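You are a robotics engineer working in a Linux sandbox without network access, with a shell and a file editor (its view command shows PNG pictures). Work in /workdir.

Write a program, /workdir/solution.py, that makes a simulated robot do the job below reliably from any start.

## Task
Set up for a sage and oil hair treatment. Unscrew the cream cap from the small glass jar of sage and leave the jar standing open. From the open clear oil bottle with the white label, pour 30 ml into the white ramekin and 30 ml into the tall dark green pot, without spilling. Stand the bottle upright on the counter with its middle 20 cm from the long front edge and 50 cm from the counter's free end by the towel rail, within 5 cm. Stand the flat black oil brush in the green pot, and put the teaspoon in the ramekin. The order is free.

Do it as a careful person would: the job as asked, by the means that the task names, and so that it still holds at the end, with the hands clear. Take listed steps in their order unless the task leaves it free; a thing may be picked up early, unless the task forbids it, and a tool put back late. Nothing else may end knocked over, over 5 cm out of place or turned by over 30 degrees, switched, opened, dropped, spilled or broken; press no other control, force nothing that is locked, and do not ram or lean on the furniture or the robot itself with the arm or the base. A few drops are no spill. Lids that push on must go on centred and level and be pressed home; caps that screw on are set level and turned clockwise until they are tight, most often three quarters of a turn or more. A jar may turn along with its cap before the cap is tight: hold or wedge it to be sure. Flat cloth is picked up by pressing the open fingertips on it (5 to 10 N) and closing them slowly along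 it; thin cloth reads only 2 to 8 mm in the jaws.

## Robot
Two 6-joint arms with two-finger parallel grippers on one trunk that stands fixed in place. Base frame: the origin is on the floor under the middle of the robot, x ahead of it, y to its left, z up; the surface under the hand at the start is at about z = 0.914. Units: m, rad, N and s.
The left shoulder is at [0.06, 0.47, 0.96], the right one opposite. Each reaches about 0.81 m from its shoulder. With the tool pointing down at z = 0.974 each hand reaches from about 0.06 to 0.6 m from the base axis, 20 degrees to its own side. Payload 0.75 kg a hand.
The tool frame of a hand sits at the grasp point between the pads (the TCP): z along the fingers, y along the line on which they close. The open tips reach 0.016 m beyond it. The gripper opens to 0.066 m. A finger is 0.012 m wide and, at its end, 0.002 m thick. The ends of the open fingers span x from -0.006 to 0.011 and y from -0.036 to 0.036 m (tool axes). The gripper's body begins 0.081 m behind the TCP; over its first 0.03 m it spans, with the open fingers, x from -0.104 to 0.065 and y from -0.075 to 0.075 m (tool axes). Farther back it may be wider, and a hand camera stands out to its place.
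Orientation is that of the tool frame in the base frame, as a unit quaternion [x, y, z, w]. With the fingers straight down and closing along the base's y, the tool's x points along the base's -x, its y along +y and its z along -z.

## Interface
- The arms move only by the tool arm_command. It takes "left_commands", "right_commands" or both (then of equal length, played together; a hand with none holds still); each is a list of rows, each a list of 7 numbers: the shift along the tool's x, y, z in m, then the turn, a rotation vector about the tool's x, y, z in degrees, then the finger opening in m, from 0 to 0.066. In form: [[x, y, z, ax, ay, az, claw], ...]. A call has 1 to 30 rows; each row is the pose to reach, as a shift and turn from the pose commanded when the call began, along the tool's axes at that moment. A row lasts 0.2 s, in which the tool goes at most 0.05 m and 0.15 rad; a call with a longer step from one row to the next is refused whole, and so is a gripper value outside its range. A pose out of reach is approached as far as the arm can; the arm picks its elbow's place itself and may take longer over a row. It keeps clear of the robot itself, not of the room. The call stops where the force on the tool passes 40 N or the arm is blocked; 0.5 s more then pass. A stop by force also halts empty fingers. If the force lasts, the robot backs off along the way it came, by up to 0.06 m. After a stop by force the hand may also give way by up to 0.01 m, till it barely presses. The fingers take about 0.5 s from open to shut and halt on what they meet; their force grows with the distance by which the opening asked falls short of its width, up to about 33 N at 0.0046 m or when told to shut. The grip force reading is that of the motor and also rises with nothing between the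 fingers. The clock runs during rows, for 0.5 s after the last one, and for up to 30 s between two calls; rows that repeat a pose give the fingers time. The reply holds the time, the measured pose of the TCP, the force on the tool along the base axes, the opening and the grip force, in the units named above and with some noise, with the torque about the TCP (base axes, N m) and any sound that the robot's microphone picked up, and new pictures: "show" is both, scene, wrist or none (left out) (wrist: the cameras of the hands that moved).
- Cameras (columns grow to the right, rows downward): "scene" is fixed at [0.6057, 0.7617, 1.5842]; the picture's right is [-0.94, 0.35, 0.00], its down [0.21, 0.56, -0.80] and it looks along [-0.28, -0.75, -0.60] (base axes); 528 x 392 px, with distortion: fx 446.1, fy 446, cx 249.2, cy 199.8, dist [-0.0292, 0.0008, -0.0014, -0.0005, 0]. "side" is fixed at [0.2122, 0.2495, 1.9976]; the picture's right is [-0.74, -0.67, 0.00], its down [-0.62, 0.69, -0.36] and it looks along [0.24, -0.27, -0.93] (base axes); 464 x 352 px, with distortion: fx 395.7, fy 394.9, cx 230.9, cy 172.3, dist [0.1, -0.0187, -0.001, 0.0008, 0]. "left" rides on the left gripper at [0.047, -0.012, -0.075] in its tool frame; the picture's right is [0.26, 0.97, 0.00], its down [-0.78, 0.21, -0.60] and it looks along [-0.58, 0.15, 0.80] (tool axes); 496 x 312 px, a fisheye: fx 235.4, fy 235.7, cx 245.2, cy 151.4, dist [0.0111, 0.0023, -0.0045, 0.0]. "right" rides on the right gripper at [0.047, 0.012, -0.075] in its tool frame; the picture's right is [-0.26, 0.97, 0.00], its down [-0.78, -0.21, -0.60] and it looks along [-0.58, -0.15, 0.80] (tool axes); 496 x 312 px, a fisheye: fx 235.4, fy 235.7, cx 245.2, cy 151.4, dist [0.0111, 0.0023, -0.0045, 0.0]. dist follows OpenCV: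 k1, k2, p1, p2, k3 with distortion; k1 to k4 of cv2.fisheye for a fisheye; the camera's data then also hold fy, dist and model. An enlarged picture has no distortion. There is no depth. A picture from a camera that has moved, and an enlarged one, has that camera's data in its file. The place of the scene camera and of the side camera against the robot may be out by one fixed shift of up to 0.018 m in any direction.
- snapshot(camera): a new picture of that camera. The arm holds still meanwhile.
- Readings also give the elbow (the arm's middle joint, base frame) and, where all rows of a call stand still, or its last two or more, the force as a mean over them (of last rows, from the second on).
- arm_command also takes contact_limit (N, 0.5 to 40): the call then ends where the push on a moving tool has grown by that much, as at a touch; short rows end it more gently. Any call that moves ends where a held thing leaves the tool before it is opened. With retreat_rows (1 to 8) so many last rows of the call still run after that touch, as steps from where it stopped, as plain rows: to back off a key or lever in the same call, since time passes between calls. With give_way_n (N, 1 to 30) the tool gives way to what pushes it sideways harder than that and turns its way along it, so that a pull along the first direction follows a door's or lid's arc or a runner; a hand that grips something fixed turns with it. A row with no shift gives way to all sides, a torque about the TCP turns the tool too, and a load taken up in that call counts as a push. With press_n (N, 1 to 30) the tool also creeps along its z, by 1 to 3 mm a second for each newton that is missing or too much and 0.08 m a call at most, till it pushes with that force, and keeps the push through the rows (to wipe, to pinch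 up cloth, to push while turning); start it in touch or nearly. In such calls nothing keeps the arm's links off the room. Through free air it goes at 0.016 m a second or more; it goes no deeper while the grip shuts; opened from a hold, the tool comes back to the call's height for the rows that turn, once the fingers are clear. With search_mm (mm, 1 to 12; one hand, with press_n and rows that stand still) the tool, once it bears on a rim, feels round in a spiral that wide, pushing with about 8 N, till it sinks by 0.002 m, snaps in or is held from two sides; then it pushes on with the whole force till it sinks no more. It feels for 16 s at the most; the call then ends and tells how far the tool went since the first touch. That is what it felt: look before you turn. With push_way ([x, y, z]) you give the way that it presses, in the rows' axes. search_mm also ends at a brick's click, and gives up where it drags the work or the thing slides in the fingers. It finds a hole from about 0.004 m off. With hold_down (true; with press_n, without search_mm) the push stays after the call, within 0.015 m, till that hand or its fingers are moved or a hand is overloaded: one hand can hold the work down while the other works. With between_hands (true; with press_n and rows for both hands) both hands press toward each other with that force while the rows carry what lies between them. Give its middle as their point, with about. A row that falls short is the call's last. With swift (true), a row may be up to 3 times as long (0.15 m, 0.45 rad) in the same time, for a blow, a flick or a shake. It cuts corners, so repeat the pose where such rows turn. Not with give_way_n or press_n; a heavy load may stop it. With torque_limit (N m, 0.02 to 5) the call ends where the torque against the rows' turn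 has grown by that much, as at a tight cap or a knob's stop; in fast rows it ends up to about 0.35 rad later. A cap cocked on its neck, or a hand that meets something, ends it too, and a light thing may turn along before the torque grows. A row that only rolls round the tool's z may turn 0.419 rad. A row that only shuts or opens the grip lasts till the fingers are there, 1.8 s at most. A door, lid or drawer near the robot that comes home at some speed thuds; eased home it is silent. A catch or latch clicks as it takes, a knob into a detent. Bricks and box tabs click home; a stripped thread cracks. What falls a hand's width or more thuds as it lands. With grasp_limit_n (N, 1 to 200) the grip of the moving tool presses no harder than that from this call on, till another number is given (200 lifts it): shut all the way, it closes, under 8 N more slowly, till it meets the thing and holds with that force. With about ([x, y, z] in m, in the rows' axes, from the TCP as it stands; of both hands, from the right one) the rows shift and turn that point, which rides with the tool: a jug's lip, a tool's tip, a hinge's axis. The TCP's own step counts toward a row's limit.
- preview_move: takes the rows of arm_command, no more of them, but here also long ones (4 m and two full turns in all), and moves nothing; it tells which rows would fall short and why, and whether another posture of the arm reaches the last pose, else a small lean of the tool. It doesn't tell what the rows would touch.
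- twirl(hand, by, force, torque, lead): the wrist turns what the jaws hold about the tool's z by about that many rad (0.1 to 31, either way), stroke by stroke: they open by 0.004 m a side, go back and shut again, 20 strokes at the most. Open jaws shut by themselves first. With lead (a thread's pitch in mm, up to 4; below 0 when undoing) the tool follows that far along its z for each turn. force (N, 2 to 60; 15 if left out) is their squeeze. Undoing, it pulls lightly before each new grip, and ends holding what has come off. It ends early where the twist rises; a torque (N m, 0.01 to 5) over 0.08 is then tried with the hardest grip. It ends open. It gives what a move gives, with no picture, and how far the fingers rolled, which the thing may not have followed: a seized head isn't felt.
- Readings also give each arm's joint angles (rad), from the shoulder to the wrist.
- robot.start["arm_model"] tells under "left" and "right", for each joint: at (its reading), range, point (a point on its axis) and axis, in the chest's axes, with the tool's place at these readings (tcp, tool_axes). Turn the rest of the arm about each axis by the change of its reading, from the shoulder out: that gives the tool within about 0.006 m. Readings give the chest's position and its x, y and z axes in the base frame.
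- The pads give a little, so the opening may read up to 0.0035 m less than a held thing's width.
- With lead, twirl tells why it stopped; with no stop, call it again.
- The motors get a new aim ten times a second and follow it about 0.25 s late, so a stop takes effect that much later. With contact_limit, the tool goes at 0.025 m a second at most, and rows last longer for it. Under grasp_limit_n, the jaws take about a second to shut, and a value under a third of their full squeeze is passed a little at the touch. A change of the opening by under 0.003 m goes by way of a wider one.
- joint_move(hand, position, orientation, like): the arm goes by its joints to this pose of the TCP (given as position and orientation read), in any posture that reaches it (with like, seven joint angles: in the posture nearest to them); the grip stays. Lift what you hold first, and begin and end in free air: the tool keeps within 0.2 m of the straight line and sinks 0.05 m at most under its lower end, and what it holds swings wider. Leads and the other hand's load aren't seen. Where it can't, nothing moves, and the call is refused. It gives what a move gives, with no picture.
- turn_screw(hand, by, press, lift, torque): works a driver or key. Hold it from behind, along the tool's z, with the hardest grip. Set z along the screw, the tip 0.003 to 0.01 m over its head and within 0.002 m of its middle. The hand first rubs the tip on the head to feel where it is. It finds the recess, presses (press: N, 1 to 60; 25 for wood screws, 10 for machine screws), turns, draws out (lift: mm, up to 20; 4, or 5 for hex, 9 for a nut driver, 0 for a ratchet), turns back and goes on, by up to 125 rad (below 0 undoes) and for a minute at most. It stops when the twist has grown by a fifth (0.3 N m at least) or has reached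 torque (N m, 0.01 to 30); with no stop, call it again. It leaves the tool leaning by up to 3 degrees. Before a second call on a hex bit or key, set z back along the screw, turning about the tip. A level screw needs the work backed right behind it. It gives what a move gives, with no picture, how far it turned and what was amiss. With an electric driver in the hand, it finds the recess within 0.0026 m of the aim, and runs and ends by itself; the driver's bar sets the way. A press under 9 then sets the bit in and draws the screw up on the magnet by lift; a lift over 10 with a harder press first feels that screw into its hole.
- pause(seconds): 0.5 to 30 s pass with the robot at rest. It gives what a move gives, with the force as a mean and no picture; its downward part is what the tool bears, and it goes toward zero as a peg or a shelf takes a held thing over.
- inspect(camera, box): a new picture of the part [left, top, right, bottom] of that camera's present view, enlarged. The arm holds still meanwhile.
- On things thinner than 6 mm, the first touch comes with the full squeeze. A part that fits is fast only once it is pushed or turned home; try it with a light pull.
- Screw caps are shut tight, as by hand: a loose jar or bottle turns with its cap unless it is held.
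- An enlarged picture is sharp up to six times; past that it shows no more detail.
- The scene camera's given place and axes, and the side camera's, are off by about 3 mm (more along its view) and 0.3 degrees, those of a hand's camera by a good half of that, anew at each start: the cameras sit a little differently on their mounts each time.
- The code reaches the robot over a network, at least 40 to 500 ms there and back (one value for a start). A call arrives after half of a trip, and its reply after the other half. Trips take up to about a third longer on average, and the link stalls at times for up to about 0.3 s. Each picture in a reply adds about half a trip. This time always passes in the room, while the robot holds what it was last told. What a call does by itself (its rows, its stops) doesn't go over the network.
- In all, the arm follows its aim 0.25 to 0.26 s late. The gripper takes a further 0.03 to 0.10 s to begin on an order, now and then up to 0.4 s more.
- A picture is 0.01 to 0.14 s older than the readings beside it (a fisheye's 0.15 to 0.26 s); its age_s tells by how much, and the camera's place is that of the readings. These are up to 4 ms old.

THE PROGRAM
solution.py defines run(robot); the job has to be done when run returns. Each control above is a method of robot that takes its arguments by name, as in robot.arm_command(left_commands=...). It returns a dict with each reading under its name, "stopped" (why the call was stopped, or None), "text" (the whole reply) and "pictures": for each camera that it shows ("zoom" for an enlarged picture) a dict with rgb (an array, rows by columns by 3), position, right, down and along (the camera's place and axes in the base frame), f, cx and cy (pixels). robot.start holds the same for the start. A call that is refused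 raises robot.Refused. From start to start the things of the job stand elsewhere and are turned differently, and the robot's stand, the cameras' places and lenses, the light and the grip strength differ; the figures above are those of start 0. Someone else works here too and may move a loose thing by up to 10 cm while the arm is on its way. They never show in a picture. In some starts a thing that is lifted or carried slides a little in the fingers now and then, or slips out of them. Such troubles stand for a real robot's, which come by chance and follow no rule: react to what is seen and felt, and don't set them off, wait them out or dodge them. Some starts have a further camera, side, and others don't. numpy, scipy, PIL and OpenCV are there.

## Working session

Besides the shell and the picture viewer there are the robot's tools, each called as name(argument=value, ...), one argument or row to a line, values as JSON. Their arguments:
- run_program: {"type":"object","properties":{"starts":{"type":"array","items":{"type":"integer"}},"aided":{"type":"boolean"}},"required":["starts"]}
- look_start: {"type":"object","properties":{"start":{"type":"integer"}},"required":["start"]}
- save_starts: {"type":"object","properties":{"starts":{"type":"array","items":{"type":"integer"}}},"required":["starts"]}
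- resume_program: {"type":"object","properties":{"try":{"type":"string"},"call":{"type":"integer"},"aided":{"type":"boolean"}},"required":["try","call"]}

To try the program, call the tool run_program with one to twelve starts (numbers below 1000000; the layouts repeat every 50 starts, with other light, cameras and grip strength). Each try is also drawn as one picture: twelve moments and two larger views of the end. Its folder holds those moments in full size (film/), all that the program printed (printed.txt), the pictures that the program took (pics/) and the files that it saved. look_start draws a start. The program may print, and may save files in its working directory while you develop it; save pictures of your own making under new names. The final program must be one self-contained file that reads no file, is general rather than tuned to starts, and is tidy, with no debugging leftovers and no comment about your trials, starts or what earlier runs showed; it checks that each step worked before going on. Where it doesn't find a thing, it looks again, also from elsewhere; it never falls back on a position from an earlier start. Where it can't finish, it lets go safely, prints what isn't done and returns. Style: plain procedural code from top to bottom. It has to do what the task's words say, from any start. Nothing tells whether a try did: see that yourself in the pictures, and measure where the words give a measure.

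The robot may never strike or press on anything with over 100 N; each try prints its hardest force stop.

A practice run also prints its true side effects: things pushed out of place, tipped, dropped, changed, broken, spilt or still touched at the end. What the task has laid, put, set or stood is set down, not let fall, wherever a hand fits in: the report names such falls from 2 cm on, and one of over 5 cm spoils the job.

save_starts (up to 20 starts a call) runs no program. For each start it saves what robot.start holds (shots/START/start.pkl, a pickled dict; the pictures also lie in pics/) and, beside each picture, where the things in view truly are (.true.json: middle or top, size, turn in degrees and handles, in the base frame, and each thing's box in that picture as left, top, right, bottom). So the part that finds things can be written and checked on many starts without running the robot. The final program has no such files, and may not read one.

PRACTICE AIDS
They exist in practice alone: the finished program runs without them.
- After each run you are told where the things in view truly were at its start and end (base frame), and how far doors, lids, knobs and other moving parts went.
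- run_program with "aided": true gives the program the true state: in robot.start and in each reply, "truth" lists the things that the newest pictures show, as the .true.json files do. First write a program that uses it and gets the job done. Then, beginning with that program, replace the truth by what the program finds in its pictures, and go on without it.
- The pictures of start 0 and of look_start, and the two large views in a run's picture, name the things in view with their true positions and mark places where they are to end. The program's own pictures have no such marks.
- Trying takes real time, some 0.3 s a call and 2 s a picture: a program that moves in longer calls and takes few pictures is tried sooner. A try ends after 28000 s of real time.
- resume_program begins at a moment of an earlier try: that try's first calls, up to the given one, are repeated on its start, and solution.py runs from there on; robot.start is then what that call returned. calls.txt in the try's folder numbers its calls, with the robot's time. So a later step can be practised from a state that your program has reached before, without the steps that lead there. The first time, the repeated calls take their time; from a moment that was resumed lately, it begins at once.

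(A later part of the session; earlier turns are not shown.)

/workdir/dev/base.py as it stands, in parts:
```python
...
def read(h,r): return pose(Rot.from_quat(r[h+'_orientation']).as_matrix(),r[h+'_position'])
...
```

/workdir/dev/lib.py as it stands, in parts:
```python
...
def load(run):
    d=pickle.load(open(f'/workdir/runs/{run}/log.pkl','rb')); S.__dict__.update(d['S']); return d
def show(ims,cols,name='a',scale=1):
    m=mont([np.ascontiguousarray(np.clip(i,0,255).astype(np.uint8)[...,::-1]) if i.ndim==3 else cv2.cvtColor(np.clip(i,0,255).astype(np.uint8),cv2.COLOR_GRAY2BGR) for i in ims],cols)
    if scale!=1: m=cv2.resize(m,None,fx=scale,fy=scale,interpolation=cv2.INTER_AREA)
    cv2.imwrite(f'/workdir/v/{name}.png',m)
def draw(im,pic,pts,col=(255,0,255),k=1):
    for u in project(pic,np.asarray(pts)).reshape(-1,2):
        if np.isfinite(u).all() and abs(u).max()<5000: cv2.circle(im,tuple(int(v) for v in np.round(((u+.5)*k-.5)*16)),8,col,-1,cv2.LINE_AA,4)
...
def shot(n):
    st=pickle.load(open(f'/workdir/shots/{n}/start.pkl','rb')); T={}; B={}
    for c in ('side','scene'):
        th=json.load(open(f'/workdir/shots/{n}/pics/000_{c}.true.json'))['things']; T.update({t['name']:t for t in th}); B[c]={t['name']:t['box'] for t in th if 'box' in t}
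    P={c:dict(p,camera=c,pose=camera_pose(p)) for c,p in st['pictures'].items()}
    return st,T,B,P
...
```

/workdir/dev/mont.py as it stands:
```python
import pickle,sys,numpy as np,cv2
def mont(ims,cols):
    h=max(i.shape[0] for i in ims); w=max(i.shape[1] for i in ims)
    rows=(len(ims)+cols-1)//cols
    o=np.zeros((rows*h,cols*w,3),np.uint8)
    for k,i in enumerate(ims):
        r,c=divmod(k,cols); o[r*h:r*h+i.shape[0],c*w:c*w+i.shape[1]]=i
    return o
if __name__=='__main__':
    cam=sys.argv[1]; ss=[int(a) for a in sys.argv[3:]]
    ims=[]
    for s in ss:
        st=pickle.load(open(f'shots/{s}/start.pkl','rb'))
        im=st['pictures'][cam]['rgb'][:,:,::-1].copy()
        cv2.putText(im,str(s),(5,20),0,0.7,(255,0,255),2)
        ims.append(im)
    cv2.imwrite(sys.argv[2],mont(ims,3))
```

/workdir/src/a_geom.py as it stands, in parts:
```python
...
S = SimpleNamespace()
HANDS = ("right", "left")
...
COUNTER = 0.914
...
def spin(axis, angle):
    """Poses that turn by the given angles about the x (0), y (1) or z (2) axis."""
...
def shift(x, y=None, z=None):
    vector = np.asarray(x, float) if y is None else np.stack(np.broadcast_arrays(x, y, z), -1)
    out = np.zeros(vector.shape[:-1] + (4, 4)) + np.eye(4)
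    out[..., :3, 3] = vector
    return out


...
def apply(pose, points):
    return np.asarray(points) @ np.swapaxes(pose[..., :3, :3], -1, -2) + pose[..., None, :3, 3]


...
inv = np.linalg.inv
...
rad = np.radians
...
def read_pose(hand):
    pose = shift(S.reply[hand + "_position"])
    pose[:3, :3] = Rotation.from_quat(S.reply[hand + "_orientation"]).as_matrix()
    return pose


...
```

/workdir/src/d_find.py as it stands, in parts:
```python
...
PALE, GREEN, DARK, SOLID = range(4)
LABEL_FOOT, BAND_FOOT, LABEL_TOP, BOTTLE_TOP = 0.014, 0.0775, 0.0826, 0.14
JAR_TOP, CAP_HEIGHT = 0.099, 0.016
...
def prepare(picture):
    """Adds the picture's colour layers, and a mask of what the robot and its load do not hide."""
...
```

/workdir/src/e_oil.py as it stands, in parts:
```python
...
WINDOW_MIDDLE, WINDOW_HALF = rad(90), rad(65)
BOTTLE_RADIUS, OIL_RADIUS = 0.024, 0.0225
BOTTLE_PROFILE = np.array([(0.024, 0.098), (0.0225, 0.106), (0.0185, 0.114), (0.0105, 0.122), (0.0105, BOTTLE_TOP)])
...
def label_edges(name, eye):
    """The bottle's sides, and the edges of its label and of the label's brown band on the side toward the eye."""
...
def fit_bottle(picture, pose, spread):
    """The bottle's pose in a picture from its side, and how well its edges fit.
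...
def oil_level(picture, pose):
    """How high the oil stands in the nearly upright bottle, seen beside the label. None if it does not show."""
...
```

View /workdir/v/a.png

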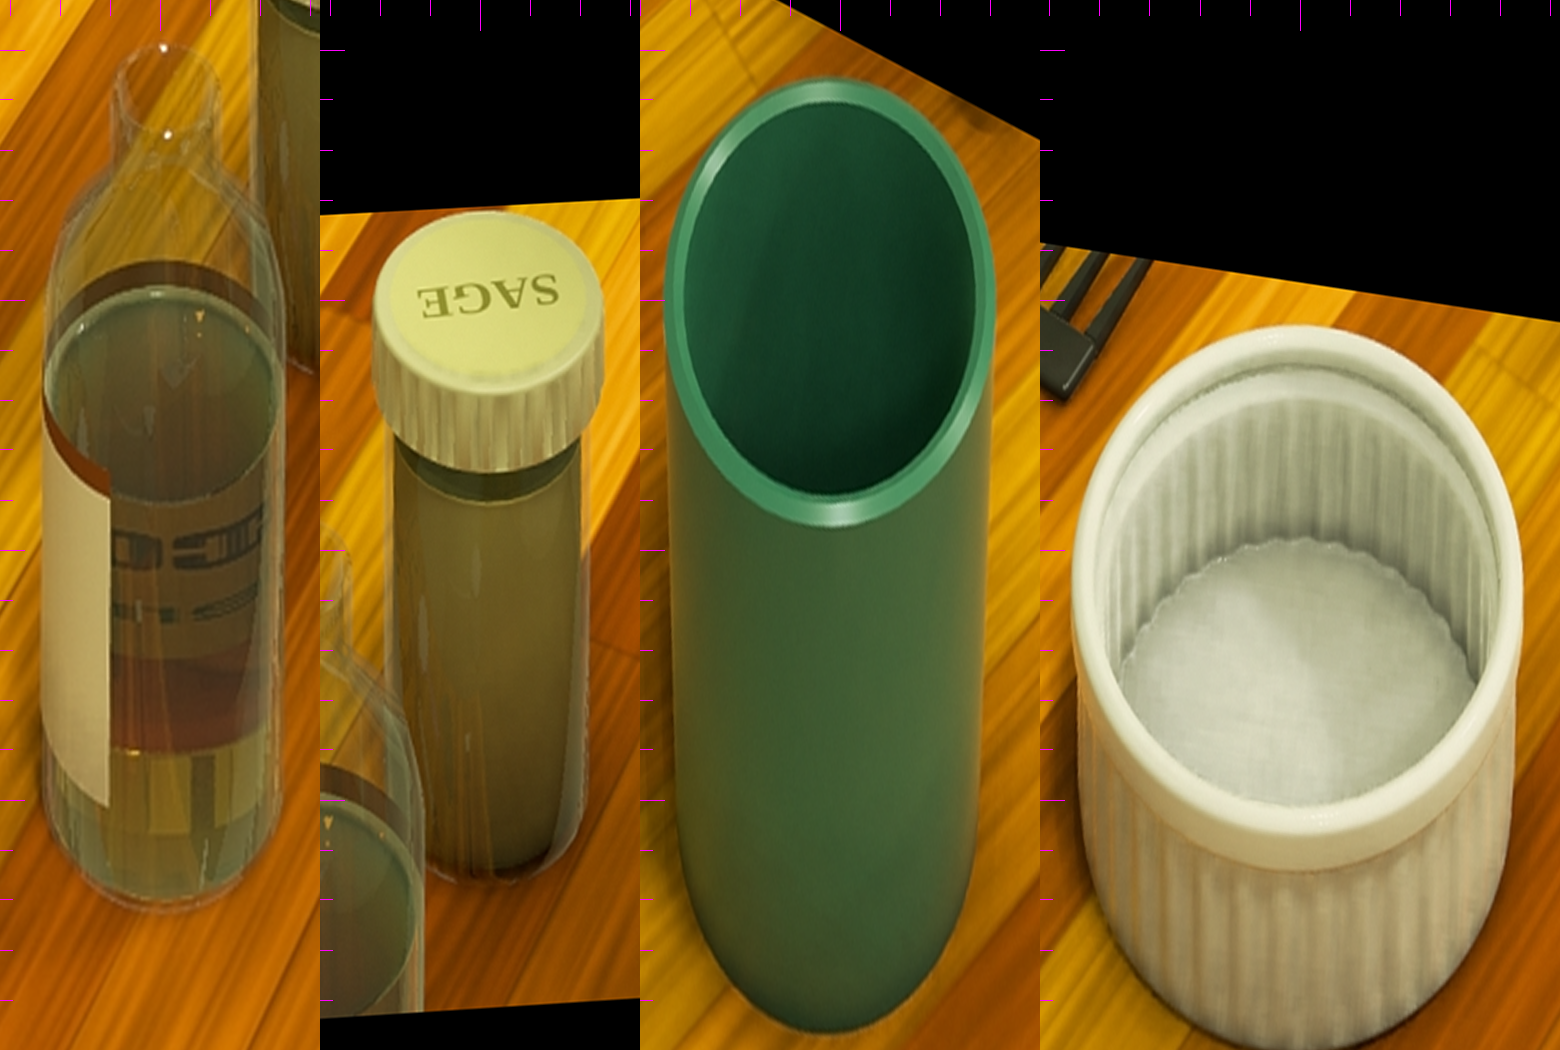

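```bash
cd /workdir; cat > v/t.py <<'E'
exec(open('/workdir/dev/lib.py').read())
ims=[]
for n in (0,3,1,2,4,5):
  st,T,B,P=shot(n); S.reply=st
  for h in HANDS:
    p=P[h]; m=inv(read_pose(h))@p['pose']; q=dict(p,pose=m); g=st[h+'_finger_gap']/2
    im=cv2.resize(p['rgb'],None,fx=4,fy=4,interpolation=cv2.INTER_CUBIC)
    draw(im,q,[(x,s*(g+y),.016) for x in(-.006,.006,.011) for y in (0,.002) for s in(-1,1)],k=4); draw(im,q,[(x,s*g,z) for x,z in np.linspace((.006,.016),(.02,-.05),20) for s in(-1,1)],(0,255,255),k=4)
    ims.append(im[280:600,620:1400])
show(ims,2,scale=.8)
E
python3 v/t.py
```

```text
(no output)
```

View /workdir/v/a.png

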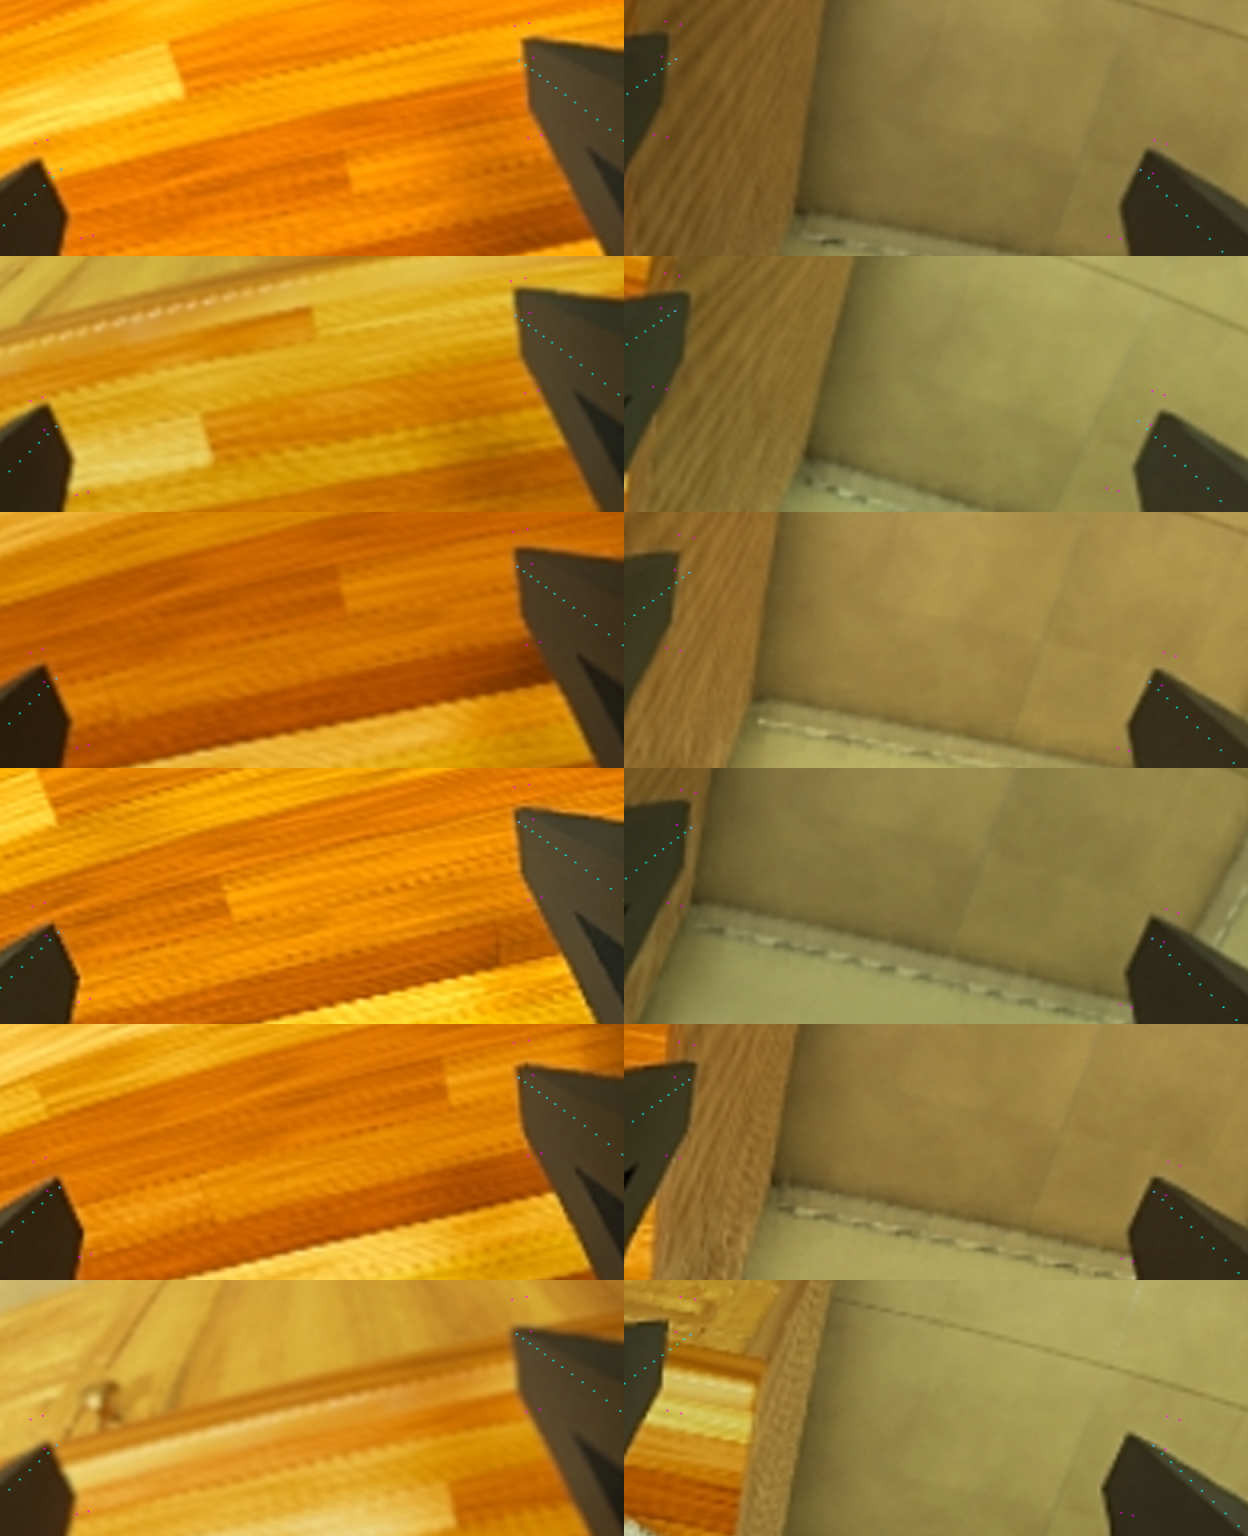

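```bash
cd /workdir; sed -i 's/0.014, 0.0775, 0.0826, 0.14/0.019, 0.079, 0.085, 0.14/' src/d_find.py; sed -i 's/^BOTTLE_RADIUS, OIL_RADIUS = 0.024, 0.0225/BOTTLE_RADIUS, OIL_RADIUS = 0.0242, 0.0228/' src/e_oil.py; cat > v/t.py <<'E'
exec(open('/workdir/dev/lib.py').read())
ims=[]; ov=[]
for run in ('008_start0','008_start3'):
    d=load(run); S.place={}; S.held={}
    P=[p for p in d['pics'] if p['camera']=='right' and 'mount' in p]; b=[t for t in d['start']['truth'] if t['name']=='coconut oil bottle'][0]
    B=shift(*b['centre'][:2],COUNTER)@spin(2,rad(b['yaw'])); H=inv(P[7]['tool']['right'])@B; H[1,3]=0
    for k in (5,6,7,8,9,10,13,16,-1):
        p=P[k]; S.reply=[e['r'] for e in d['log'][:p['n']] if 'left_position' in e['r']][-1]; prepare(p)
        t=[t for t in d['log'][p['n']-1]['r']['truth'] if t['name']=='coconut oil bottle'][0]
        T=p['tool']['right']; g=T@H if k not in(5,6) else B
        pose,ql=fit_bottle(p,g,[.004,.002 if k not in(5,6) else .005,.004,rad(.7),rad(4),rad(6)])
        c=apply(pose,[[0,0,.07]])[0]; ih=inv(T)@pose
        print(k,round(ql,2),'err',((c-t['centre'])*1000).round(1),'tilt',np.degrees(np.arccos(pose[2,2])).round(1),t['tilt'],'in hand',(apply(ih,[[0,0,.06]])[0]*1000).round(1),ih[:3,2].round(3))
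        if k in(5,7,9,-1):
            im=cv2.resize(p['rgb'],None,fx=2,fy=2,interpolation=cv2.INTER_CUBIC); draw(im,p,apply(pose,label_edges('bottle',(inv(pose)@p['pose'])[:3,3])[0]),k=2); ov.append(im[:,260:700])
show(ov,4,scale=.85)
E
python3 v/t.py
```

```text
5 0.97 err [-3.1 -2.9  0.3] tilt 0.2 0 in hand [ 1.7 -1.2 58.7] [-0.928  0.009 -0.373]
6 0.91 err [-5.1 -3.3  0.5] tilt 0.8 0 in hand [  1.8   0.1 -11.1] [-0.933  0.002 -0.36 ]
7 0.92 err [-5.  -1.9  1.3] tilt 1.1 0 in hand [  0.6   0.2 -11.2] [-0.935 -0.    -0.356]
8 0.93 err [-5.2 -2.9  1.2] tilt 0.9 1 in hand [  0.1   0.1 -11.1] [-0.927  0.003 -0.374]
9 0.94 err [-3.6 -4.9  3.7] tilt 2.4 3 in hand [  0.2   0.1 -10.6] [-0.924  0.    -0.383]
10 0.97 err [-3.4 -4.7  3.4] tilt 59.4 60 in hand [  1.3   0.8 -10.8] [-0.928 -0.001 -0.372]
13 0.96 err [-3.9 -4.7  2.8] tilt 77.5 78 in hand [  1.5   0.5 -10.7] [-0.927  0.003 -0.374]
16 0.96 err [-4.7 -4.   2.5] tilt 84.4 84 in hand [  1.9   0.4 -10.8] [-0.934  0.001 -0.356]
-1 0.95 err [-4.4 -4.9  2.7] tilt 1.7 2 in hand [  0.4   0.2 -10.8] [-0.928  0.005 -0.373]
5 0.97 err [ 0.5 -6.4  0.6] tilt 1.8 0 in hand [-0.7 -6.6 60.7] [-0.938 -0.009 -0.346]
6 0.91 err [-0.8 -7.6  2.7] tilt 0.3 0 in hand [ -0.4  -6.5 -11. ] [-0.928 -0.002 -0.373]
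7 0.94 err [-1.4 -6.9  2.2] tilt 1.0 1 in hand [ -0.   -0.3 -11.6] [-0.928  0.019 -0.373]
8 0.93 err [-1.3 -6.8  2. ] tilt 1.5 1 in hand [ -0.4  -0.5 -11.7] [-0.937  0.009 -0.35 ]
9 0.92 err [ 1.4 -7.5  2. ] tilt 9.6 9 in hand [ -0.3  -0.5 -11.8] [-0.933  0.005 -0.359]
10 0.96 err [ 0.2 -6.3  1.8] tilt 59.7 59 in hand [  0.4   0.2 -11.6] [-0.935  0.011 -0.356]
13 0.95 err [ 0.  -7.   1.2] tilt 78.1 77 in hand [  0.2  -0.3 -11.8] [-0.933  0.005 -0.359]
16 0.95 err [-0.4 -7.4  0.9] tilt 83.8 84 in hand [  1.1  -0.2 -12. ] [-0.927  0.009 -0.375]
-1 0.95 err [ 0.6 -7.3  2.5] tilt 6.8 7 in hand [ -0.2  -0.2 -12.1] [-0.925  0.016 -0.38 ]
```

```bash
cd /workdir; cat > v/t.py <<'E'
exec(open('/workdir/dev/lib.py').read())
ims=[]
for run in ('008_start0','008_start3'):
    d=load(run); S.place={}; S.held={}
    P=[p for p in d['pics'] if p['camera']=='right' and 'mount' in p]; b=[t for t in d['start']['truth'] if t['name']=='coconut oil bottle'][0]
    B=shift(*b['centre'][:2],COUNTER)@spin(2,rad(b['yaw'])); H=inv(P[7]['tool']['right'])@B; H[1,3]=0
    for k in (7,9,-1):
        p=P[k]; S.reply=[e['r'] for e in d['log'][:p['n']] if 'left_position' in e['r']][-1]; prepare(p)
        T=p['tool']['right']; pose,ql=fit_bottle(p,T@H,[.004,.002,.004,rad(.7),rad(4),rad(6)])
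        lv,w=oil_level(p,pose); im=cv2.resize((np.exp(w)[::-1]-.05)*200,(100,len(lv)*2)); pl=np.full((len(lv)*2,150,3),255,np.uint8)
        for f,c in ((w[...,0]-w[...,2],(255,0,0)),(w[...,1]-w[...,2],(0,150,0)),(w[...,1]+1.2,(0,0,0))):
            v=np.median(f,1)[::-1]; cv2.polylines(pl,[np.c_[v*110,np.arange(len(v))*2].astype(np.int32)],False,c)
        for z in range(3,10): cv2.putText(pl,str(z),(0,int((lv[-1]-z*.01)/.0001)+4),0,.4,(0,0,255))
        ims.append(np.hstack([im,pl]))
show(ims,6)
E
python3 v/t.py
```

```text
(no output)
```

View /workdir/v/a.png

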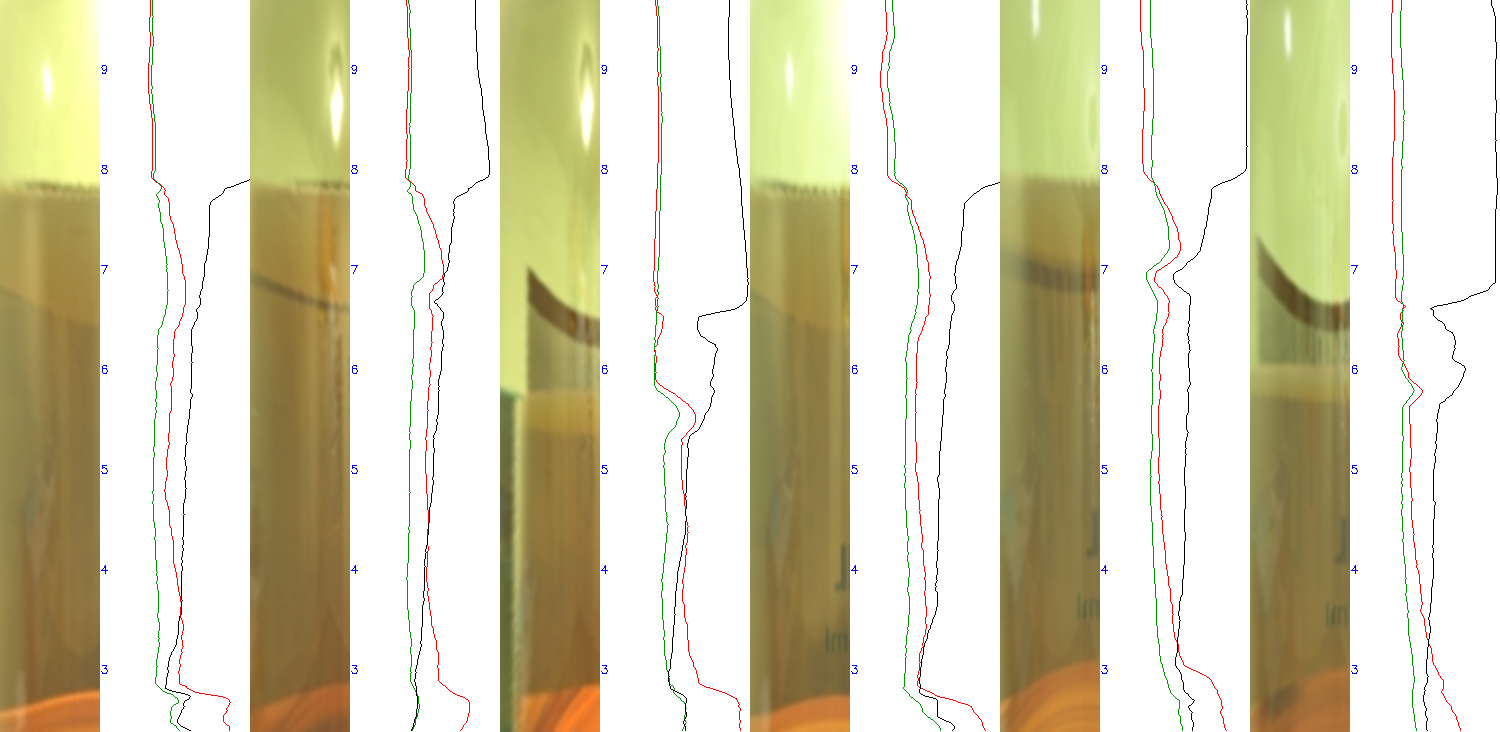

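```bash
cd /workdir; ls; ls src dev runs; wc -l src/*.py dev/*.py
```

```text
__pycache__
dev
pics
runs
shots
solution.py
src
start0
v
dev:
a1.py
a2.py
a3.py
a4.py
base.py
common.py
dbg.py
e1.py
e2.py
e3.py
fake.py
layouts.pkl
lib.py
loc.py
m.py
mk.sh
mont.py
t_find.py
tab.py
tf.sh

runs:
004_start3
006_start0
006_start3
007_start13
007_start3
007_start7
008_start0
008_start3

src:
a_geom.py
b_move.py
c_see.py
d_find.py
e_oil.py
  269 src/a_geom.py
  121 src/b_move.py
  244 src/c_see.py
  271 src/d_find.py
   53 src/e_oil.py
   18 dev/a1.py
   27 dev/a2.py
   27 dev/a3.py
   22 dev/a4.py
   95 dev/base.py
   43 dev/common.py
   41 dev/dbg.py
   20 dev/e1.py
   20 dev/e2.py
   46 dev/e3.py
   35 dev/fake.py
   47 dev/lib.py
   71 dev/loc.py
    8 dev/m.py
   17 dev/mont.py
   19 dev/t_find.py
   13 dev/tab.py
 1527 total
```

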